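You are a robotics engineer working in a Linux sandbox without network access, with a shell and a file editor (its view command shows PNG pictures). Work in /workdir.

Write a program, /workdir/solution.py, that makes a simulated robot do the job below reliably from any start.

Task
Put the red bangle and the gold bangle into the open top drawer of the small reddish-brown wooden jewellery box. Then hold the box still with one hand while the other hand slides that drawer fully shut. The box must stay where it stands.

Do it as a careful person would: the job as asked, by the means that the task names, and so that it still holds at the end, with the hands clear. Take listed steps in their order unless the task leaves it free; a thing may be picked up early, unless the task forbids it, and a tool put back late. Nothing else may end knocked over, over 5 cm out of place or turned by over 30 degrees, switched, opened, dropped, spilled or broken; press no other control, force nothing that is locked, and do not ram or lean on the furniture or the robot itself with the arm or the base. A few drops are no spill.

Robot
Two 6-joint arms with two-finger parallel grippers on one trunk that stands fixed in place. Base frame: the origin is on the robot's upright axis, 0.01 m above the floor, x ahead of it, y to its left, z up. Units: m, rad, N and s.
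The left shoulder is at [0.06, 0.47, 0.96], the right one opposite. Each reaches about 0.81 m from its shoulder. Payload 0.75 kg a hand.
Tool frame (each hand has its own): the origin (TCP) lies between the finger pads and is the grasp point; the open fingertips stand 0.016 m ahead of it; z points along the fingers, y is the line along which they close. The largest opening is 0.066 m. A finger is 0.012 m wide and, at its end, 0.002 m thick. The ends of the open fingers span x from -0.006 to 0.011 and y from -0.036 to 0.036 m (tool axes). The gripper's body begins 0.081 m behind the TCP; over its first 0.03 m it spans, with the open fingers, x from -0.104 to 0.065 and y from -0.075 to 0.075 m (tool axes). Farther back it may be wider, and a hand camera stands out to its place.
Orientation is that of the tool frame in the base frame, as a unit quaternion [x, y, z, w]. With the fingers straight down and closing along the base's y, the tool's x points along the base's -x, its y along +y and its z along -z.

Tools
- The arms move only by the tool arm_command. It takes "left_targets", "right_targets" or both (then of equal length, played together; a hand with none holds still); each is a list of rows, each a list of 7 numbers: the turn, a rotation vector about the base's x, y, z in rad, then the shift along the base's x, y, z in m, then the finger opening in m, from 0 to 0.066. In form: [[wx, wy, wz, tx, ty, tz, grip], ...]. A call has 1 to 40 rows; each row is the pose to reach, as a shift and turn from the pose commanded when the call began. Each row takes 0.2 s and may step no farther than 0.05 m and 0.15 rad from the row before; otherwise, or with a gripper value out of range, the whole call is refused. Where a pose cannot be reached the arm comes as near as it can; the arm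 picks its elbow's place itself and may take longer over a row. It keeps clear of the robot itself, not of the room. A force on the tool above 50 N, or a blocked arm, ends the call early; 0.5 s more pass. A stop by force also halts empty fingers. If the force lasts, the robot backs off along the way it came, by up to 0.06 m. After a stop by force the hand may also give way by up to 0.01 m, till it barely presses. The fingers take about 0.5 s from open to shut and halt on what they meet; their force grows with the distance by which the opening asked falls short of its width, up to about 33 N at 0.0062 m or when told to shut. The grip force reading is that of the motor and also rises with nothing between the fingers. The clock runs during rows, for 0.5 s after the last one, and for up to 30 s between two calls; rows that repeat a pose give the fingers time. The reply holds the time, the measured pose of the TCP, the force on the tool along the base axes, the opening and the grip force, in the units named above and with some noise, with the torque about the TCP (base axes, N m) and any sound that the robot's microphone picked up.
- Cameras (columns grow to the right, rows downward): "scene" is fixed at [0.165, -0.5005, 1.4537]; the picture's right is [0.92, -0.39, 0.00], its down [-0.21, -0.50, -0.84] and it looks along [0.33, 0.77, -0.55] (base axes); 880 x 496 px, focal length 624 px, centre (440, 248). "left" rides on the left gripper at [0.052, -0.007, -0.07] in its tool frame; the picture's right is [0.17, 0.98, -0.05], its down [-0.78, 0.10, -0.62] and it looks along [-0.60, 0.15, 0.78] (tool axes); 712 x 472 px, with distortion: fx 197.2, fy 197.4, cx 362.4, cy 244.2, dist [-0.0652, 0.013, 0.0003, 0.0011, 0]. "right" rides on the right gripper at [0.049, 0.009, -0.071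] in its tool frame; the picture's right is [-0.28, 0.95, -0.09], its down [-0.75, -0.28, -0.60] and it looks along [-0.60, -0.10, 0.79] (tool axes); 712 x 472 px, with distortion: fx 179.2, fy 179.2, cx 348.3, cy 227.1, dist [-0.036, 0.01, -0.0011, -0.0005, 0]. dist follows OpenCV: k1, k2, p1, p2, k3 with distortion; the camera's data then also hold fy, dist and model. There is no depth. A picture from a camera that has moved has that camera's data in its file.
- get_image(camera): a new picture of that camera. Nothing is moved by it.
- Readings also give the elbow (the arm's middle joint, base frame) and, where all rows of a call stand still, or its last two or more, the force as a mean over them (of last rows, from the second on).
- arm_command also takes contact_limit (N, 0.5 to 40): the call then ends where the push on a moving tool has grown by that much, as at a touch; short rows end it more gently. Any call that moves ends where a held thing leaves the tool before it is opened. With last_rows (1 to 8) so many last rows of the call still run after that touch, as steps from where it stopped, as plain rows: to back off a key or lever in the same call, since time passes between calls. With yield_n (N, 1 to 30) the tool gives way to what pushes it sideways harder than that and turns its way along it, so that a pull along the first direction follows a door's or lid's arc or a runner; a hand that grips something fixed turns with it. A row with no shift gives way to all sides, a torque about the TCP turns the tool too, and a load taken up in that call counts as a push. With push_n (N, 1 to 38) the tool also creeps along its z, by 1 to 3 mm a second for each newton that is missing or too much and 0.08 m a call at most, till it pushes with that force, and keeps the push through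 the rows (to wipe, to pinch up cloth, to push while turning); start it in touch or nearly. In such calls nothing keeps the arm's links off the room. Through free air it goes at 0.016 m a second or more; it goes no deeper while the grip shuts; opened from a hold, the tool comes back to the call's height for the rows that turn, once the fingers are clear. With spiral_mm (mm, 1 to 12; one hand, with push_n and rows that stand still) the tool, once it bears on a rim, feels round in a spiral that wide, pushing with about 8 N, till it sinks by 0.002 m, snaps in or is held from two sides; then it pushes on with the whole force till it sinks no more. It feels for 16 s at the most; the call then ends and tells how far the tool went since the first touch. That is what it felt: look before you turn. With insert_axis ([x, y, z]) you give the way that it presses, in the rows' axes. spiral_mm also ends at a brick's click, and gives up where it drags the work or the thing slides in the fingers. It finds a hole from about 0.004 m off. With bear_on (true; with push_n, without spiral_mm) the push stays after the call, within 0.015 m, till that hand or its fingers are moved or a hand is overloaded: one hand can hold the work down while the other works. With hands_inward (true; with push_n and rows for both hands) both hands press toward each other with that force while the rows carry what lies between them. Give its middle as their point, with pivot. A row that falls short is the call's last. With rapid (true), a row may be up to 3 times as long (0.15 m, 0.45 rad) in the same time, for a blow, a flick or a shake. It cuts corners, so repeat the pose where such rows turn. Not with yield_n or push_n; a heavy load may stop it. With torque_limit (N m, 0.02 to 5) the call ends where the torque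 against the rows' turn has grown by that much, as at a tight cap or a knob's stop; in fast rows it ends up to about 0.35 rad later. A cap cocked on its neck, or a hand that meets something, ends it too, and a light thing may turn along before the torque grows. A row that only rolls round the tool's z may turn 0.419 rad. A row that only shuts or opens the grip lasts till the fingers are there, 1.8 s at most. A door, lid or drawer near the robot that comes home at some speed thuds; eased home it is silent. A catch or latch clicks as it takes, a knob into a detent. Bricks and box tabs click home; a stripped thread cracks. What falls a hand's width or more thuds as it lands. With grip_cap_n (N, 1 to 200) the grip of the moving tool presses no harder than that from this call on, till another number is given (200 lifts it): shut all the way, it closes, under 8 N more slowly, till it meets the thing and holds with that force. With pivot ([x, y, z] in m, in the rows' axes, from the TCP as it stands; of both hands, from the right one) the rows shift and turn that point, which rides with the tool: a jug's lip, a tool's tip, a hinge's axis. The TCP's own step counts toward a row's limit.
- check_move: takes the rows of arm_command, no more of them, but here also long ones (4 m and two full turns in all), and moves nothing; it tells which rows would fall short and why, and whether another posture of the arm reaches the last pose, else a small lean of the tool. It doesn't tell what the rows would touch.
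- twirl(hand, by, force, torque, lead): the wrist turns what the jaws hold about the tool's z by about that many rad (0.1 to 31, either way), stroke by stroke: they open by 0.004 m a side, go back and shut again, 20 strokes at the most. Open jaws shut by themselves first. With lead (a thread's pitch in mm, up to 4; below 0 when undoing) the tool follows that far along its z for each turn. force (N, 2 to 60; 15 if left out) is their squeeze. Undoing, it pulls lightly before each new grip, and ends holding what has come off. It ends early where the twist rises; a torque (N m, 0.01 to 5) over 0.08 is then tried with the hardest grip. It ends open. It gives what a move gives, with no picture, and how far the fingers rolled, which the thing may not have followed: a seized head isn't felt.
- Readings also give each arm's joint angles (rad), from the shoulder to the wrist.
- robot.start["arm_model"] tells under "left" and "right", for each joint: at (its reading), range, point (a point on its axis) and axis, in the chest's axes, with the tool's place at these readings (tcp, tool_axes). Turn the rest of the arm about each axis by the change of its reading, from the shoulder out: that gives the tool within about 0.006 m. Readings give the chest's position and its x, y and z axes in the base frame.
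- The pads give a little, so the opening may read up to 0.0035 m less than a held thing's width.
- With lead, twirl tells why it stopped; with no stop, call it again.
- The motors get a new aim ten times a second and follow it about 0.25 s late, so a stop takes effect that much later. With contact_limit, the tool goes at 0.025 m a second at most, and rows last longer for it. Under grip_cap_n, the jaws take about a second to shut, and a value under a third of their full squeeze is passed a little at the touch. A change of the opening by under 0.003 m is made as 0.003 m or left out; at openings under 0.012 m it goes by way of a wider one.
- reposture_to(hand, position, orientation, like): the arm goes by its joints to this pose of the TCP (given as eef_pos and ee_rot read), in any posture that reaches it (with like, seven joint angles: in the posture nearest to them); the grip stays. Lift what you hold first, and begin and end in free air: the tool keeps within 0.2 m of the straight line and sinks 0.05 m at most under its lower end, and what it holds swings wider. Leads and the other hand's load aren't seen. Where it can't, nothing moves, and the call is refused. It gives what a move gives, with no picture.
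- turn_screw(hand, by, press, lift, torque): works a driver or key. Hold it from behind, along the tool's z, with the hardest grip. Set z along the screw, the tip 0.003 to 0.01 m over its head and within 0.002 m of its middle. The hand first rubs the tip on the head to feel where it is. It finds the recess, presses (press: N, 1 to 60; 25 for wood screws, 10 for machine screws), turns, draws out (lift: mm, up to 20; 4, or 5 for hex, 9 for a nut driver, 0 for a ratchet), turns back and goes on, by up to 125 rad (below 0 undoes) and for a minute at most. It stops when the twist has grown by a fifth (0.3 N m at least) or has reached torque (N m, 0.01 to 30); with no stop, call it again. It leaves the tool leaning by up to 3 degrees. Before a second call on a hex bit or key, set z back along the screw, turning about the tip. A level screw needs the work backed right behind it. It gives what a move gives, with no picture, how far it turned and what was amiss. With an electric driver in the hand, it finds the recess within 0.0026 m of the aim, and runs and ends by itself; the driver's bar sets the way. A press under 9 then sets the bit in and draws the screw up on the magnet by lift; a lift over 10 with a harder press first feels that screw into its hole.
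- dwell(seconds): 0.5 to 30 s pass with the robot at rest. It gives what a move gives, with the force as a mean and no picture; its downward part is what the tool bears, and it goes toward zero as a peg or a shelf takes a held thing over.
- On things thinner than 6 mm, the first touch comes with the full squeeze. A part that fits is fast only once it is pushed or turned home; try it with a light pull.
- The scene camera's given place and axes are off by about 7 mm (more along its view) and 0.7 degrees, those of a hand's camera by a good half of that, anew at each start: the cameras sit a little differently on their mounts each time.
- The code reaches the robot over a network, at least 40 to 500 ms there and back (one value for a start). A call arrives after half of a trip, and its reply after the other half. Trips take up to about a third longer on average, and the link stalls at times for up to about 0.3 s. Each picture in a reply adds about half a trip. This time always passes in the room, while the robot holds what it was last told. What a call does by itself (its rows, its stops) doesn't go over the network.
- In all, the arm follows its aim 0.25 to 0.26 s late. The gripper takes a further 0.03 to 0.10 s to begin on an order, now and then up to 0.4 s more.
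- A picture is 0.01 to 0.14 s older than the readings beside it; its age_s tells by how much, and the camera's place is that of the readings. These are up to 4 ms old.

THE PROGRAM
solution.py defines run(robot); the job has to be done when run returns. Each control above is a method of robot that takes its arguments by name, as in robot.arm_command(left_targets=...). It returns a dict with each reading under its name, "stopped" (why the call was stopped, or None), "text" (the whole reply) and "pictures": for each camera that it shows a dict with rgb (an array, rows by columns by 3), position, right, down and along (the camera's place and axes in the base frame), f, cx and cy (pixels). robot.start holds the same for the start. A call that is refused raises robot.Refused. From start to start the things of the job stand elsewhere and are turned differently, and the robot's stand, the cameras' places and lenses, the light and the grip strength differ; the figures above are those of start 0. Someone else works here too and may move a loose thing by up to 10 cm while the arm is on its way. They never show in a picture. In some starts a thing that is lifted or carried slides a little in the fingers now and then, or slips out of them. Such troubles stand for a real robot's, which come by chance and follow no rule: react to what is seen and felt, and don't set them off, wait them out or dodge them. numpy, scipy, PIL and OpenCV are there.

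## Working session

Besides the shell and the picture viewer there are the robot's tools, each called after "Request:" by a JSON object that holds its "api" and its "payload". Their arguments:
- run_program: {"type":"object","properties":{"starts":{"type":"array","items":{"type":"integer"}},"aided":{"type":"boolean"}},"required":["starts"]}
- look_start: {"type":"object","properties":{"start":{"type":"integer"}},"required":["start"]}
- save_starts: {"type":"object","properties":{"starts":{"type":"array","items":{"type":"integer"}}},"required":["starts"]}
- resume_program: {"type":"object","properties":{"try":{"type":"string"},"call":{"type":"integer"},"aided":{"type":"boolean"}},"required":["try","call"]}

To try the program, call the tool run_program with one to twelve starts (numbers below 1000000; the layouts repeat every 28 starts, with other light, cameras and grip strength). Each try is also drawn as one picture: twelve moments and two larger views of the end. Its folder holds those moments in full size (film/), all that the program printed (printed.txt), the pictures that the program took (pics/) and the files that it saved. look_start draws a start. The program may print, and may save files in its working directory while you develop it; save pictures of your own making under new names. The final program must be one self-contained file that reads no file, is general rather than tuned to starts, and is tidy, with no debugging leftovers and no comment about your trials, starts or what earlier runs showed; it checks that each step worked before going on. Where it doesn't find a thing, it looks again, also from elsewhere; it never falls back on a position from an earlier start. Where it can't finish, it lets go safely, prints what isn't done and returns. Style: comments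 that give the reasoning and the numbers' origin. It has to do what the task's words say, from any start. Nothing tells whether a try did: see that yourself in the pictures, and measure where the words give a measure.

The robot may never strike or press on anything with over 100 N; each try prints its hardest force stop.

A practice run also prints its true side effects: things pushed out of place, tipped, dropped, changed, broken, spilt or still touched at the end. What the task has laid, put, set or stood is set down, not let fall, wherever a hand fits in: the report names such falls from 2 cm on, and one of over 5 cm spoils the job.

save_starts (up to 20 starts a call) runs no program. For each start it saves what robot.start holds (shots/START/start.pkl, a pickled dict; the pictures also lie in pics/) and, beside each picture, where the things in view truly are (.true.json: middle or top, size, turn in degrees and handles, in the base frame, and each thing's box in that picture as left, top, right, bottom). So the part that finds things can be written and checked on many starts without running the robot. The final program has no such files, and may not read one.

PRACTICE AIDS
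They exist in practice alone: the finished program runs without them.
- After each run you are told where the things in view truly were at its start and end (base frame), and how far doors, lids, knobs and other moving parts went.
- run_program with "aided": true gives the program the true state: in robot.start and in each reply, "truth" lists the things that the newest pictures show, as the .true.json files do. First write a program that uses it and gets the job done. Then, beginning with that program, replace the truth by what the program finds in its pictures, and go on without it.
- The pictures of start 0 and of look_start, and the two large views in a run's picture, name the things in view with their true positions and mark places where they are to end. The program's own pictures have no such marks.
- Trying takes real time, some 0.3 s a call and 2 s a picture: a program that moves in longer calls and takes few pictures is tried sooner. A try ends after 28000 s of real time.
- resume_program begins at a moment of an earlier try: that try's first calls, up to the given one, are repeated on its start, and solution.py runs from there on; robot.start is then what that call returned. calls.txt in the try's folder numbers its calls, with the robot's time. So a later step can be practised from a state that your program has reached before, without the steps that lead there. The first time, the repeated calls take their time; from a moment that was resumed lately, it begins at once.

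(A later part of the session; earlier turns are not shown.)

```bash
cd /workdir && wc -l parts/* && cat parts/p7_plan.py
```

```text
  104 parts/p1_base.py
  167 parts/p2_model.py
  240 parts/p3_vision.py
   65 parts/p4_rings.py
  214 parts/p5_arm.py
  240 parts/p6_world.py
  397 parts/p7_plan.py
  305 parts/p8_task.py
 1732 total
# ---------------------------------------------------------------- choosing poses

BARRED = 100.0        # the cost from which a pose is not taken
PINCH_OPEN = 0.036    # one finger inside the bangle and one outside, each 14 mm from the tube
NEARLY_SHUT = 0.017   # just clear of the tube, and of the drawer's walls
GRASP_TILTS = (-44, -37, -28, -16, 0, 16, 27, 37, 45)  # degrees; beyond, the hand meets the table
# Where a bangle may be brought in the drawer: x, 6 mm from either side or in the middle, and
# the height above the floor. The raised slots are for lying on the other bangle, and for a hand
# at full stretch, whose flat fingers meet the drawer's rim just before the bangle touches down.
SLOTS = combinations((-0.039, 0, 0.039), (0, 2 * TUBE_RADIUS, 0.012)).T
SPINS = about("z", np.radians(np.arange(0, 360, 10)))
HOVER = 0.05
SKIM = 0.02           # fingertips this high pass over a bangle
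STANDOFF = 0.012      # moves through free air end this far before a touch
LINK_RADIUS = 0.033
LEVER = np.array([0.65, 0.65, 0.4, 0.2, 0.2, 0.1])  # about so many metres per radian of a joint


def pointing(heading, tilt, twist=0.0):
    """Tool axes with the fingers tilted from straight down toward a heading, and twisted."""
    return about("z", heading) @ about("y", np.pi - tilt) @ about("z", twist)


def leading_point(axes, way):
    """The point of the fingertips that touches first along `way`, in the tool's frame."""
    slant = np.clip((axes[..., 0] @ way) / 0.3, -1, 1)
    return TIP + np.multiply.outer(slant, (TIP_HALF, 0, 0))


def touching_at(point, axes, way):
    """The tool's position when its fingertips, moving along `way`, touch at this point."""
    return point - turned(axes, leading_point(axes, way))


def fingertip(arm):
    """The lowest point of this hand's fingertips."""
    position, axes = arm.pose()
    return position + axes @ leading_point(axes, -UP)


@dataclass
class Grasp:
    """A pinch of a bangle: the tool's pose, the bangle in the tool's frame, and the shift from
    there to where the hand comes from."""
    cost: float
    arm: Arm
    position: np.ndarray
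    axes: np.ndarray
    held: Ring
    way_out: np.ndarray


class Planner:
    """Costs of poses and ways for one arm; `alone` supposes that the other one has gone home."""

    def __init__(self, world, arm, alone=False):
        self.arm, self.box = arm, world.box
        self.tall, self.low = world.unknown_ground()
        other = world.other(arm)
        joints = other.home if alone else other.joints
        self.other = self.body(other, joints[None], other.opening)[0][0]

    @staticmethod
    def body(arm, joints, opening):
        """Points of the hand and the links at these joints, their radii, and how far each is
        from the fingertips."""
        hand = np.vstack(hand_outline(opening, arm.eye))
        elbow, wrist = arm.forward(joints)[2:]
        links = np.r_[np.linspace(elbow, wrist, 8), np.linspace(elbow, arm.shoulder, 8)[1:5]]
        points = np.concatenate([placed(*arm.pose(joints), hand), links.swapaxes(0, 1)], 1)
        from_tips = block_distance(hand, TIP - (0, opening / 2, 0), TIP + (0, opening / 2, 0))
        return (points, np.r_[np.zeros(len(hand)), np.full(len(links), LINK_RADIUS)],
                np.r_[from_tips, np.ones(len(links))])

    def strain(self, joints):
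        """The cost of each pose by its nearness to the joints' stops. A straight elbow counts
        double: there, friction reads as a force large enough to stop the arm."""
        room = np.minimum(joints - self.arm.stops[0], self.arm.stops[1] - joints) - RESERVE
        nearness = ramp(room, np.array([0.2, 0.15, 0.45, 0.3, 0.2, 0.15]), 0)
        return nearness ** 2 @ (1, 1, 2, 1, 1, 1) + BARRED * (room.min(-1) < 0)

    def crowding(self, joints, opening, held=None, touching=False, margin=0.0, box=None):
        """The cost of each pose by its nearness to the box, the table and the other arm, and by
        its reaching over unknown ground."""
        arm, box = self.arm, box or self.box
        points, radius, from_tips = self.body(arm, joints, opening)
        # The hand's direction is less sure than its fingertips' place, so the room that a point
        # wants grows with its distance from them.
        flank = np.clip(0.2 * (from_tips - 0.015), 0, 0.028) + margin
        wanted = flank if touching else np.minimum(0.006 + 0.15 * from_tips, 0.028) + margin
        if held:
            ring = placed(*arm.pose(joints), held.points(box.scale))
            points = np.concatenate([points, ring], 1)
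            radius, flank, wanted = (np.pad(each, (0, ring.shape[1]), constant_values=value)
                                     for each, value in ((radius, TUBE_RADIUS * box.scale),
                                                         (flank, margin), (wanted, 0.005 + margin)))
        height = points[..., 2] - box.table - radius
        shares = np.array([
            ((box.distance(points) - radius)[:, wanted > 0.003] / wanted[wanted > 0.003]).min(1),
            (height[:, flank > 0.003] / flank[flank > 0.003]).min(1),
            self.gap(points[:, ::-3], self.other) / 0.04]).clip(-1, 2)
        cells = cells_of(points)
        unknown = self.tall[cells] + self.low[cells] * (height < HEIGHT * box.scale)
        cost = (8 * np.maximum(1 - shares, 0) ** 2 + 0.5 * ramp(shares, 2, 1)).sum(0)
        return cost + 40 * unknown.max(1) + BARRED * (shares.min(0) < 0.2)

    def cost(self, joints, opening, **how):
        cost = self.strain(joints)
        reached = cost < BARRED
        if reached.any():
            cost[reached] += self.crowding(joints[reached], opening, **how)
        return cost

    @staticmethod
    def gap(bodies, other):
        """Each body's distance from another one, less a link's radius; 0.1 m at most."""
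        gaps = np.full(bodies.shape[:2], 0.1 + LINK_RADIUS)
        near = block_distance(bodies, other.min(0), other.max(0)) < gaps
        gaps[near] = np.minimum(KDTree(other).query(bodies[near])[0], gaps[near])
        return gaps.min(1) - LINK_RADIUS

    def path_cost(self, positions, axes, opening, least=0.0, **how):
        """The highest cost along straight moves through these positions, `least` at least.
        The first position only says where the moves begin."""
        cost = least + np.zeros(len(axes))
        for start, end in zip(positions, positions[1:]):
            free = cost < BARRED
            if free.any():
                before, joints = self.arm.solve(np.array([start[free], end[free]]), axes[free])
                whirl = np.abs(joints - before).max(1)  # a nearly straight wrist swings round
                cost[free] = np.maximum(cost[free], self.cost(joints, opening, **how)
                                        + 3 * ramp(whirl, 0.4, 0.9) + BARRED * (whirl > 0.9))
        return cost

    def vias(self, ends, held, count=150):
        """Free poses for a way between two ends: above it, drawn back, and round either end."""
        arm, random = self.arm, np.random.default_rng(0)

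        def between(one, two):
            return one + random.uniform(-0.2, 1.2, (count, 1)).clip(0, 1) * (two - one)

        def leaning(position, axes):  # fingers that lean outward reach farther
            sideways = about("z", arm.heading_to(position))[..., 1]
            lean = random.uniform(-0.5, 0.1, (count, 1))
            return arm.solve(position, turn(sideways * lean) @ axes)

        places, axes = arm.pose(ends)
        above = leaning(between(*places) + random.uniform(0, 0.2, (count, 1)) * UP,
                        arm.pose(between(*ends))[1])
        drawn_back = np.c_[between(*ends)[:, :3], between(*ends)[:, 3:]]
        raised, folded = random.uniform(0, 0.7, (2, count))
        drawn_back[:, [1, 2, 4]] += np.c_[-raised - folded / 2, folded,
                                          (raised - folded / 2) * random.random(count)]
        around = [leaning(place + random.normal((0, 0, 0.04), 0.05, (count, 3)), each)
                  for place, each in zip(places, axes)]
        chosen = []
        for poses in [above, drawn_back] + around:
            cost = self.cost(poses, arm.grip, held=held, margin=0.02)
            order = np.argsort(cost // 3, kind="stable")[:18]
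            chosen.append(poses[order[cost[order] < BARRED]])
        return np.vstack(chosen)

    def leg_cost(self, poses, ends, held):
        """The mean cost along one leg of a way, and whether the leg is barred."""
        cost = self.crowding(poses, self.arm.grip, held, margin=0.015)
        # An end may be close to things, and the arm has to get there or away all the same.
        at_end = norm((poses[:, None] - ends) * LEVER).min(1) < 0.03
        barred = np.any((cost >= BARRED) & ~at_end)
        cost = (1 + cost % BARRED) ** 2 / 2 + self.strain(poses) % BARRED
        if held:  # should it slip, it is to land flat on the dresser and not on the floor
            position, axes = self.arm.pose(poses)
            beeline = np.linspace(*self.arm.pose(ends)[0][:, :2], 30)
            stray = norm(position[:, None, :2] - beeline).min(1)
            cost += np.clip(100 * (stray - 0.015), 0, 20) + 10 * (1 - (axes @ held.axes)[:, 2, 2])
        return cost.mean(), barred

    def route(self, goal, held=None):
        """Closely spaced joint poses along the cheapest way from here to the goal, through any
        of the vias. A leg is only checked once a cheapest way uses it."""
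        ends = np.array([self.arm.joints, goal])
        nodes = np.vstack([ends, self.arm.home, self.vias(ends, held)])
        length = norm((nodes[:, None] - nodes) * LEVER) + 1e-6
        weight, checked = length + 0.05, set()
        while True:
            before = csgraph.dijkstra(weight, indices=0, return_predecessors=True)[1]
            legs = [(before[1], 1)]
            while legs[0][0] != 0:
                legs.insert(0, (before[legs[0][0]], legs[0][0]))
            if checked.issuperset(legs):
                break
            for one, two in set(legs) - checked:
                poses = np.linspace(nodes[one], nodes[two], 3 + int(length[one, two] / 0.015))
                cost, barred = self.leg_cost(poses, ends, held)
                weight[one, two] += 0.5 * cost * length[one, two] + BARRED * barred
                weight[two, one] = weight[one, two]
                checked |= {(one, two), (two, one)}
        if sum(weight[leg] for leg in legs) >= BARRED:
            raise Failed(f"the {self.arm.hand} arm has no free way")
        return np.vstack([np.linspace(nodes[one], nodes[two], 2 + int(length[one, two] / 0.002))
                          for one, two in legs])

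    def viewpoint(self, targets, used, count=3000):
        """Joints from which the hand's camera sees the most of these points and of the box,
        away from the last few of the places `used` before."""
        arm, box, random = self.arm, self.box, np.random.default_rng(len(used))
        targets = random.permutation(targets)[:60]
        edges = box.edges()[::12]
        position = random.choice(targets, count) + random.uniform(-0.2, 0.2, (count, 3))
        position += random.uniform(0, 0.4, (count, 1)) * (arm.shoulder - position)
        position[:, 2] = box.world(HEIGHT * UP)[2] + random.uniform(0.02, 0.18, count)
        axes = pointing(arm.heading_to(position) + random.normal(0, 0.4, count),
                        random.uniform(-0.3, 0.9, count), random.normal(0, 0.9, count))
        joints = arm.solve(position, axes)
        eyes = position + axes @ arm.eye
        points = np.vstack([targets, edges])
        local = (points - eyes[:, None]) @ axes @ arm.eye_axes
        # The fingers fill the picture below its middle, far things come out small, and what is
        # planned at the picture's border may fall outside it.
        pixels, inside = arm.camera.lens(local)
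        border = np.minimum(pixels, arm.camera.size - pixels).min(-1)
        worth = inside * (local[..., 1] < 0) * ramp(norm(local), 0.7, 0.2) * ramp(border, 0, 50)
        worth *= np.concatenate([np.full(len(each), 10 / len(each)) for each in (targets, edges)])
        score = -0.3 * norm(joints - arm.joints) - self.strain(joints)
        for eye in used[-3:]:
            score -= 3 * ramp(norm(eyes - eye), 0.12, 0.02)
        best = np.argsort(-worth.sum(1) - score)[:300]
        score = score[best] - self.crowding(joints[best], arm.grip, margin=0.04)
        score += [worth[i] @ ~box.hides(eyes[i], points) for i in best]
        if score.max() < -BARRED / 2:
            raise Failed(f"the {arm.hand} hand has no place to look from")
        return joints[best[score.argmax()]]

    def grasps(self, ring):
        """The best pinch of a bangle's tube for each way of holding it. The fingers close along
        a spoke and tilt along the tube, so both reach the table. Only to get under the open
        drawer may they also lean a little across it."""
        scale, found = self.box.scale, []
        cramped = self.box.distance(ring.centre[None] + KNOB_Z * scale * UP)[0] < 0.045
        for lean, tilt, side in itertools.product((0, -0.2, 0.2) if cramped else [0],
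                                                  np.radians(GRASP_TILTS), (-1, 1)):
            axes = SPINS @ about("x", lean) @ pointing(0.0, tilt)
            pinch = ring.centre + side * RING_RADIUS * scale * SPINS[..., 1]
            position = touching_at(pinch - TUBE_RADIUS * scale * UP, axes, -UP)
            cost = self.path_cost([position, position + SKIM * UP, position], axes, PINCH_OPEN)
            # The hand comes from above or, under the open drawer, low and from behind.
            ways = np.array([np.tile(HOVER * UP, (len(axes), 1)),
                             1.3 * SKIM * UP - 0.07 * unit(axes[..., 2] * (1, 1, 0))])
            costs = np.array([self.path_cost([position, position + way], axes, PINCH_OPEN, cost,
                                             margin=0.008) for way in ways[:1 + bool(tilt)]])
            costs[1:] += 0.5
            cost = costs.min(0) + 1.5 * tilt ** 2 + 10 * abs(lean)
            # The hand cannot twist through its stop, so keep the best on either side of it.
            twist = self.arm.solve(position, axes)[:, 5]
            for i in {np.argmin(cost + BARRED * (sign * twist < 0)) for sign in (-1, 1)}:
                held = Ring((ring.centre - position[i]) @ axes[i], axes[i].T)
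                found.append(Grasp(cost[i], self.arm, position[i], axes[i], held,
                                   ways[costs[:, i].argmin(), i]))
        return sorted(found, key=lambda grasp: grasp.cost)

    def set_down(self, held, slot, start):
        """The best way, from the joints `start`, to lay the held bangle at a slot: cost,
        positions from above the drawer down to the slot, and the tool's axes.

        The bangle sinks through the middle of the opening and moves back under the box's top, so
        that it lands behind the finger rings. It may be tipped a little, for more reach or
        because it has turned in the fingers.
        """
        arm, box = self.arm, self.box
        heading = about("z", arm.heading_to(box.world((slot[0], -HALF_D, 0))))
        axes = np.concatenate([SPINS @ arm.pose(start)[1]] + [
            heading @ about("y", -tip) @ SPINS @ held.axes.T for tip in np.radians((0, 7, 14))])
        behind, axes = np.repeat((0.005, -0.002), len(axes)), np.concatenate([axes, axes])
        tip = norm((axes @ held.axes)[:, :2, 2])
        middle = (TRAY_Y[0] - box.travel - HALF_D) / 2
        back = TRINKETS_Y - box.travel + RING_RADIUS + TUBE_RADIUS + behind
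        floor = TRAY_Z[0] + slot[1] + TUBE_RADIUS + RING_RADIUS * tip
        passage = (TRAY_Z[0] + slot[1] + HEIGHT - BOARD) / 2
        way = [(middle - 0.003, floor + 0.055), (middle + 0.003, passage + 0.005),
               ((middle + back) / 2, passage + 0.002), (back, passage), (back, floor)]
        positions = [box.world(np.stack(np.broadcast_arrays(slot[0], y, z), -1))
                     - axes @ held.centre for y, z in way]
        cost = self.path_cost(positions[-2:], axes, NEARLY_SHUT, touching=True)
        cost = self.path_cost(positions[::-1], axes, NEARLY_SHUT, cost, held=held)
        cost += 25 * tip ** 2 + 1.5 * (behind < 0) + norm(arm.solve(positions[0], axes) - start) / 2
        i = cost.argmin()
        return cost[i], [position[i] for position in positions], axes[i]

    def set_on_table(self, grasp, spot):
        """The same pinch, with the bangle lying at another spot of the table."""
        axes = SPINS @ grasp.axes
        position = spot - axes @ grasp.held.centre
        cost = self.path_cost([position, position + HOVER * UP, position], axes, PINCH_OPEN)
        i = cost.argmin()
        return Grasp(cost[i], self.arm, position[i], axes[i], grasp.held, HOVER * UP)

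    def presses(self, points, way, stages, tilts):
        """Poses in which the shut fingertips press along `way` at one of the box's points, the
        cheapest first: costs, points, axes and bodies. `stages` lists the tool's shifts during
        the press, each with the box as it is then."""
        point, aside, tilt, twist = combinations(
            range(len(points)), np.radians((-50, -25, 0, 25, 50)), np.radians(tilts),
            np.radians((-135, -90, -45, 0, 45, 90, 135)))
        points = np.array(points)[point.astype(int)]
        axes = pointing(self.arm.heading_to(self.box.world(points)) + aside, tilt, twist)
        position = touching_at(self.box.world(points), axes, way)
        cost = np.max([self.cost(self.arm.solve(position + shift, axes), 0, touching=True, box=box)
                       for shift, box in stages], 0)
        # Best is a press roughly along the fingers, near the box's middle, with the wrist not wrung.
        cost += (3 * ramp(axes[..., 2] @ way, 0.8, 0) + 10 * np.abs(points[:, 0])
                 + 0.3 * norm(self.arm.solve(position, axes)[:, [3, 5]]))
        best = np.argsort(cost)[:min(120, np.sum(cost < BARRED))]
        if len(best) == 0:
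            return []
        bodies = np.concatenate([self.body(self.arm, self.arm.solve(position[best] + shift, axes[best]),
                                           0)[0][:, ::-3] for shift, _ in stages], 1)
        return list(zip(cost[best], points[best], axes[best], bodies))

    def holds(self):
        """Presses on the box's top; a hand at the end of its reach takes a front corner."""
        points = combinations((-0.08, -0.055, -0.025, 0, 0.025, 0.055, 0.08), (-0.055, -0.035),
                              [HEIGHT]).T
        corners = combinations((-0.09, -0.085, 0.085, 0.09), (-0.065, -0.06), [HEIGHT]).T
        stages = [(0 * UP, self.box), (0.03 * UP, self.box)]
        return (self.presses(points, -UP, stages, (0, 15, 30, 42, 52, 60))
                or self.presses(np.vstack([points, corners]), -UP, stages, range(62, 82, 2)))

    def pushes(self):
        """Presses on the drawer's front beside its knob, from open to shut."""
        box, way = self.box, self.box.axes[:, 1]
        points = combinations((-0.065, -0.045, -0.025, 0.025, 0.045, 0.065),
                              [FRONT_Y[0] - box.travel], [KNOB_Z])
        shut = Box(np.r_[box.origin, box.yaw, box.scale, 0])
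        return self.presses(points.T, way, [(box.travel * box.scale * way, shut), (-0.03 * way, box)],
                            (35, 50, 65, 80))


def slot_costs(taken=np.inf):
    """What speaks against each slot, with the other bangle lying at this x."""
    overlaps = np.abs(SLOTS[:, 0] - taken) < 2 * (RING_RADIUS + TUBE_RADIUS)
    return 400 * SLOTS[:, 1] + overlaps * (2 + BARRED * (SLOTS[:, 1] == 0))


def plan_transfer(world, ring, costs):
    """The cheapest way to take a bangle to a slot, each of which has a cost of its own: cost,
    grasp and slot."""
    best = BARRED, None, None
    planners = {arm: Planner(world, arm, alone=True) for arm in world.arms.values()}
    grasps = [grasp for planner in planners.values() for grasp in planner.grasps(ring)]
    choices = [(grasp.cost + cost, grasp, slot)
               for grasp in grasps for cost, slot in zip(costs, SLOTS)]
    for cost, grasp, slot in sorted(choices, key=first):
        if cost >= best[0]:
            break
        start = grasp.arm.solve(grasp.position, grasp.axes)
        cost += planners[grasp.arm].set_down(grasp.held, slot, start)[0]
        best = min(best, (cost, grasp, slot), key=first)
    return best


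def plan_relay(world, ring, costs):
    """For a bangle that no hand can both take and lay in: a pinch where it lies, and the same
    pinch at a spot of the table from which a hand can."""
    best = BARRED, None, None
    planners = [Planner(world, arm, alone=True) for arm in world.arms.values()]
    grasps = [(planner, grasp) for planner in planners for grasp in planner.grasps(ring)[:8]]
    for spot in np.random.default_rng(0).permutation(world.spare_places(ring))[:12]:
        moves = [(grasp, planner.set_on_table(grasp, spot)) for planner, grasp in grasps]
        here, there = min(moves, key=lambda move: move[0].cost + move[1].cost)
        if here.cost + there.cost < best[0]:
            cost = here.cost + there.cost + plan_transfer(world, Ring(spot), costs)[0]
            best = min(best, (cost, here, there), key=first)
    return best


def plan_closing(world):
    """The cheapest pair of a hold and a push whose hands keep apart, with either hand in either
    part. Returns arm, point of the box and tool axes for the hold and for the push."""
    best, least = None, BARRED
    for holder in world.arms.values():
        pusher = world.other(holder)
        pushes = Planner(world, pusher, alone=True).pushes()
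        holds = Planner(world, holder, alone=True).holds() if pushes else []
        for cost, point, axes, body in holds:
            if cost + pushes[0][0] >= least:
                break
            gap = Planner.gap(np.array([push[3] for push in pushes]), body)
            # A push in line with the hold cannot turn the box about it.
            total = (cost + np.array([push[0] + 20 * abs(push[1][0] - point[0]) for push in pushes])
                     + 8 * ramp(gap, 0.04, 0) ** 2 + BARRED * (gap < 0))
            if total.min() < least:
                least = total.min()
                best = (holder, point, axes), (pusher, *pushes[total.argmin()][1:3])
    if best is None:
        raise Failed("the two hands cannot reach the box together")
    return best
```

```bash
cd /workdir && cat parts/p1_base.py parts/p5_arm.py
```

```text
"""Put two bangles into the open top drawer of a jewellery box, hold the box, shut the drawer.

Seeing.   A block model of the box is fitted to the edges in every picture. One Kalman filter
          holds the box's pose and size together with the pose errors of the three cameras, so
          each picture of the box also tells where that hand truly is. Bangles are found as
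          rings on the plane on which the box stands.
Planning. Grasps, set-downs, viewpoints and the two closing poses are chosen among sampled
          poses by reach and by clearance from the box, the table, the other arm and all
          places that were not seen to be empty.
Moving.   The arms are soft and their joints have play, and the force reading is mostly
          friction. So the play is taken up joint by joint, and a touch is known by the
          measured position no longer following the command.
"""
import itertools
from dataclasses import dataclass

import cv2
import numpy as np
from scipy import ndimage
from scipy.sparse import csgraph
from scipy.spatial import KDTree
from scipy.spatial.transform import Rotation

HANDS = ("left", "right")
UP = np.array([0.0, 0.0, 1.0])


class Failed(Exception):
    """A step did not work; the text says which."""


# ---------------------------------------------------------------- small geometry

def turn(vector):
    """Rotation matrix (or matrices) of a rotation vector (or vectors)."""
    return Rotation.from_rotvec(vector).as_matrix()


def turn_of(matrix):
    return Rotation.from_matrix(matrix).as_rotvec()


def about(axis, angle):
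    """Rotation about the axis "x", "y" or "z"; the angle may be an array."""
    return turn(np.multiply.outer(angle, np.eye(3)["xyz".index(axis)]))


def turned(axes, vectors):
    """Each vector turned by its own matrix."""
    return np.einsum("...ij,...j->...i", axes, vectors)


def placed(position, axes, points):
    """The same points carried to one pose or to many."""
    return position[..., None, :] + points @ np.swapaxes(axes, -1, -2)


def norm(vectors):
    return np.sqrt(np.einsum("...i,...i->...", vectors, vectors))


def unit(vectors):
    return vectors / (norm(vectors)[..., None] + 1e-12)


def ramp(value, zero, one):
    """0 at `zero`, 1 at `one`, straight in between and level beyond."""
    return np.clip((value - zero) / (one - zero), 0.0, 1.0)


def first(items):
    return items[0]


def combinations(*choices):
    """All combinations of the choices, as one array per choice."""
    return np.array(list(itertools.product(*choices)), float).T


def circle(count):
    """Unit vectors round the z axis."""
    angle = np.arange(count) * 2 * np.pi / count
    return np.stack([np.cos(angle), np.sin(angle), np.zeros(count)], -1)


def block_distance(points, low, high):
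    """Distance of points from an upright block, below zero inside it."""
    x, y, z = (np.maximum(low[i] - points[..., i], points[..., i] - high[i]) for i in range(3))
    outside = np.sqrt(np.maximum(x, 0) ** 2 + np.maximum(y, 0) ** 2 + np.maximum(z, 0) ** 2)
    return outside + np.minimum(np.maximum(np.maximum(x, y), z), 0)


def block_entry(eye, points, low, high):
    """For each point and block: the share of the way from the eye at which the line of sight
    enters the block, infinite if it never does."""
    enter, leave = -np.inf, np.inf
    for i in range(3):
        way = points[:, i, None] - eye[i] + 1e-12
        one, two = (low[:, i] - eye[i]) / way, (high[:, i] - eye[i]) / way
        enter = np.maximum(enter, np.minimum(one, two))
        leave = np.minimum(leave, np.maximum(one, two))
    return np.where((enter < leave) & (enter > 0), enter, np.inf)


# ---------------------------------------------------------------- the arms

# Joints, from the shoulder out: heading, lean of the upper arm, bend of the elbow, roll of the
# forearm, pitch of the wrist, twist of the hand. Each trails its command by its play and droops
# by its sag. Both were fitted to commands and readings: rad, and rad per metre of reach.
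PLAY = np.array([(0.004, 0.006, 0.006, 0.004, 0.005, 0.004), (0, 0.03, 0, 0, 0, 0)])
SAG = np.array([(0, -0.002, 0.004, 0, 0, 0), (0, 0.058, 0.01, 0, 0, 0)])
# Plans keep this far from the joints' stops, so that corrections and the above have room.
RESERVE = np.array([0.1, 0.04, 0.12, 0.15, 0.05, 0.12])


class Arm:
    """One arm: its geometry, where it truly is, and moves that allow for its softness."""

    def __init__(self, robot, readings, hand):
        self.robot, self.readings, self.hand = robot, readings, hand
        model = readings["arm_model"][hand]
        points = np.array([model["point"][i] for i in (1, 3, 5)] + [model["tcp"]])
        links = np.diff(points, axis=0)
        self.shoulder = points[0] + readings["chest position"]
        self.lengths = norm(links)
        # The left arm mirrors the right. The upper arm has a kink, so a reading of zero at the
        # elbow is not a straight arm. The third reading belongs to no joint.
        mirror = np.sign(model["axis"][0][2])
        kink = model["at"][3] - np.arccos(unit(links[0]) @ unit(links[1]))
        self.signs = np.array([mirror, 1, 1, mirror, 1, mirror])
        self.zero = np.array([0, kink, -kink, 0, 0, 0])
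        self.stops = np.delete(model["range"], 2, 0).T + self.zero + [[0.02], [-0.02]]
        # One posture only: elbow up, wrist bent down, neither of them quite straight.
        self.stops[0, [2, 4]] = 0.12, 0.1
        self.joint_error, self.tool_error = np.zeros(6), np.zeros(6)
        self.command, self.command_known = self.joints, False
        self.side, self.bias = np.zeros(6), np.zeros(6)
        self.grip, self.trail = WIDE_OPEN, []
        position, axes = self.forward(self.joints)[:2]
        self.camera = Camera(readings["pictures"][hand])
        self.eye = (self.camera.position - position) @ axes
        self.eye_axes = axes.T @ self.camera.axes
        # At home the arm is over the robot's own stand, the hand as high as it starts.
        self.inward = -np.sign(self.shoulder[1])
        self.home = np.array([1.3 * self.inward, -0.2, 1.44, 0, 1.9, 0])

    @property
    def joints(self):
        return np.delete(self.readings[self.hand + "_joint angles"], 2) * self.signs + self.zero

    @property
    def opening(self):
        return self.readings[self.hand + "_opening"]

    @property
    def holds_tube(self):
        return self.grip == 0 and 0.002 < self.opening < 0.013  # it is 8 mm thick; the pads give

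    def forward(self, joints):
        """The tool's position and axes, the elbow and the wrist, as the robot reckons them."""
        heading, lean, bend, roll, pitch, twist = np.moveaxis(joints, -1, 0)
        upper = about("z", heading) @ about("y", lean)
        fore = upper @ about("y", bend)
        axes = fore @ about("z", roll) @ about("y", pitch) @ about("z", twist)
        elbow = self.shoulder + self.lengths[0] * upper[..., 2]
        wrist = elbow + self.lengths[1] * fore[..., 2]
        return wrist + self.lengths[2] * axes[..., 2], axes, elbow, wrist

    def pose(self, joints=None):
        """Where the tool truly is, by the errors that pictures and touches have shown."""
        joints = self.joints if joints is None else joints
        position, axes = self.forward(joints + self.joint_error)[:2]
        return position + axes @ self.tool_error[3:], axes @ turn(self.tool_error[:3])

    def solve(self, position, axes):
        """The joints for a true pose. Out of reach, the elbow comes out straight."""
        axes = axes @ turn(-self.tool_error[:3])
        wrist = position - axes @ (self.tool_error[3:] + self.lengths[2] * UP) - self.shoulder
        x, y, z = np.moveaxis(wrist, -1, 0)
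        upper, fore = self.lengths[:2]
        bend = np.arccos(np.clip((norm(wrist) ** 2 - upper ** 2 - fore ** 2) / (2 * upper * fore),
                                 -1, 1))
        heading = np.arctan2(y, x)
        lean = (np.arctan2(np.hypot(x, y), z)
                - np.arctan2(fore * np.sin(bend), upper + fore * np.cos(bend)))
        rest = about("y", -lean - bend) @ about("z", -heading) @ axes
        return np.stack([heading, lean, bend, np.arctan2(rest[..., 1, 2], rest[..., 0, 2]),
                         np.arccos(np.clip(rest[..., 2, 2], -1, 1)),
                         np.arctan2(rest[..., 2, 1], -rest[..., 2, 0])], -1) - self.joint_error

    def heading_to(self, points):
        return np.arctan2(points[..., 1] - self.shoulder[1], points[..., 0] - self.shoulder[0])

    def parts(self):
        """The convex parts of the hand and then of the two links, where they are now."""
        position, axes, elbow, wrist = self.forward(self.joints)
        corners = 0.035 * combinations((-1, 1), (-1, 1), (-1, 1)).T
        return ([placed(position, axes, part) for part in hand_outline(self.opening, self.eye)]
                + [np.vstack([end + corners, elbow + corners]) for end in (self.shoulder, wrist)])

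    def send(self, rows):
        reply = self.robot.arm_command(**{self.hand + "_targets": np.asarray(rows).tolist()})
        self.readings.update(reply)
        trouble = reply["stopped"] or next((key for key in reply if "out of reach" in key), None)
        if trouble:
            self.command, self.command_known = self.joints, False
            raise Failed(f"the {self.hand} arm stopped: {trouble}")

        """Stops pressing on what the fingertips touch, so that they can slide, and moves them."""
        self.follow(self.joints[None], 0.012, touching=True)
        self.grip = opening
        self.send([[0, 0, 0, 0, 0, 0, opening]])

    def regain_command(self):
        """Rows count from the commanded pose, which no reading tells. At the start and after a
        stop it is set anew, in free air, by the one call that takes an absolute pose."""
        if self.command_known:
            return
        position, axes = self.forward(self.joints)[:2]
        command = self.joints
        try:
            self.readings.update(self.robot.reposture_to(
                hand=self.hand, position=position.tolist(),
                orientation=Rotation.from_matrix(axes).as_quat().tolist(),
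                like=self.readings[self.hand + "_joint angles"]))
        except self.robot.Refused:
            return  # the estimate is a centimetre off at most, and `follow` learns that
        self.command, self.command_known = command, True

    def lead(self, joints):
        """How far the command must lie from the joints for them to come to rest there."""
        reach = self.lengths[:2] @ np.sin([joints[1], joints[1] + joints[2]])
        return (1, abs(reach)) @ PLAY * self.side - (1, reach) @ SAG + self.bias

    def follow(self, path, step, touching=False):
        """Runs through closely spaced joint poses, `step` metres a row."""
        commands = [self.command]
        for joints, change in zip(path, np.diff(path, axis=0, prepend=path[:1])):
            # A joint that turns back has its play taken up within its first 0.006 rad.
            self.side = np.clip(self.side + change / 0.003, -1, 1)
            commands.append(np.clip(joints + self.lead(joints), *self.stops))
        position, axes = self.forward(np.array(commands))[:2]
        turning = norm(turn_of(axes[1:] @ np.swapaxes(axes[:-1], 1, 2)))
        rows = np.maximum(norm(np.diff(position, axis=0)) / step, turning / 0.12) + 1e-9
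        rows = np.r_[0, np.cumsum(rows)]
        even = np.linspace(0, rows[-1], 2 + int(rows[-1]))[1:]
        commands = np.stack([np.interp(even, rows, joint) for joint in np.transpose(commands)], 1)
        # 24 rows of 0.12 rad stay under the half turn at which a rotation vector flips.
        for part in np.array_split(commands, 1 + (len(commands) - 1) // 24):
            start, start_axes = self.forward(self.command)[:2]
            position, axes = self.forward(part)[:2]
            self.send(np.c_[turn_of(axes @ start_axes.T), position - start,
                            np.full(len(part), self.grip)])
            self.command = part[-1]
        if not touching:
            lag = self.command - self.lead(self.joints) - self.joints
            if norm(self.pose(self.joints + lag)[0] - self.pose()[0]) > 0.03:
                raise Failed(f"something holds the {self.hand} arm back")
            self.bias = np.clip(self.bias + 0.6 * lag, -0.03, 0.03)

    def line(self, start, position, axes):
        """Joint poses along the straight line from the joints `start` to a pose."""
        here, here_axes = self.pose(start)
        twist = turn_of(axes @ here_axes.T)
        share = np.linspace(0, 1, 3 + int(norm(position - here) / 0.001 + norm(twist) / 0.005))
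        return self.solve(here + np.outer(share, position - here),
                          turn(np.outer(share, twist)) @ here_axes)

    def glide(self, position, axes, step=0.012):
        """Goes straight to a pose through free air, and corrects what is left over."""
        self.trail.append(self.joints)
        bias = self.bias
        for allowed in (0.003, 0.0045):
            self.follow(self.line(self.joints, position, axes), step)
            if norm(self.pose()[0] - position) < allowed:
                return
        self.bias = bias
        raise Failed(f"something is in the {self.hand} hand's way")

    def back_out(self, lift=0.0):
        """Rises by `lift`, then retraces the short moves that led into a tight spot."""
        stations, self.trail = self.trail[::-1], []
        if lift:
            position, axes = self.pose()
            stations = [self.solve(position + lift * UP, axes)] + [
                joints for joints in stations if self.pose(joints)[0][2] > position[2] + lift]
        if stations:
            self.follow(np.vstack([self.line(one, *self.pose(two))
                                   for one, two in zip([self.joints] + stations, stations)]), 0.01)

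    def creep(self, way, depths):
        """Commands the hand to these depths along `way`, one by one. After each it yields how far
        the hand has truly gone, how long it has been stuck (m), and the force read against it."""
        self.trail.append(self.joints)
        start, axes = self.pose()
        aim, went, stuck = self.joints, 0.0, 0.0
        for depth, step in zip(depths, np.diff(depths, prepend=0)):
            path = self.line(aim, start + way * depth, axes)
            self.follow(path, 0.006, touching=True)
            aim, gain = path[-1], (self.pose()[0] - start) @ way - went
            went += gain
            stuck = max(stuck + 0.75 * step - gain, 0)  # in free air this drains away again
            yield went, stuck, -way @ self.readings[self.hand + "_wrist_force"]

    def touch_down(self, gap, beyond, firmness=0.003, force=-np.inf):
        """Sinks until the hand rests on what is expected `gap` below, and reads at least `force`.
        Returns how far it sank, or None if it met nothing."""
        for went, stuck, push in self.creep(-UP, np.arange(0.003, gap + beyond + 0.04, 0.003)):
            # Friction too stalls the arm for a moment, so a stop that comes early has to last
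            # longer. Each millimetre of it presses with about 1 N.
            if stuck > firmness + 0.004 * (went < gap - 0.006) and (push > force or stuck > 0.022):
                return went
            if went > gap + beyond:
                break
        return None
```

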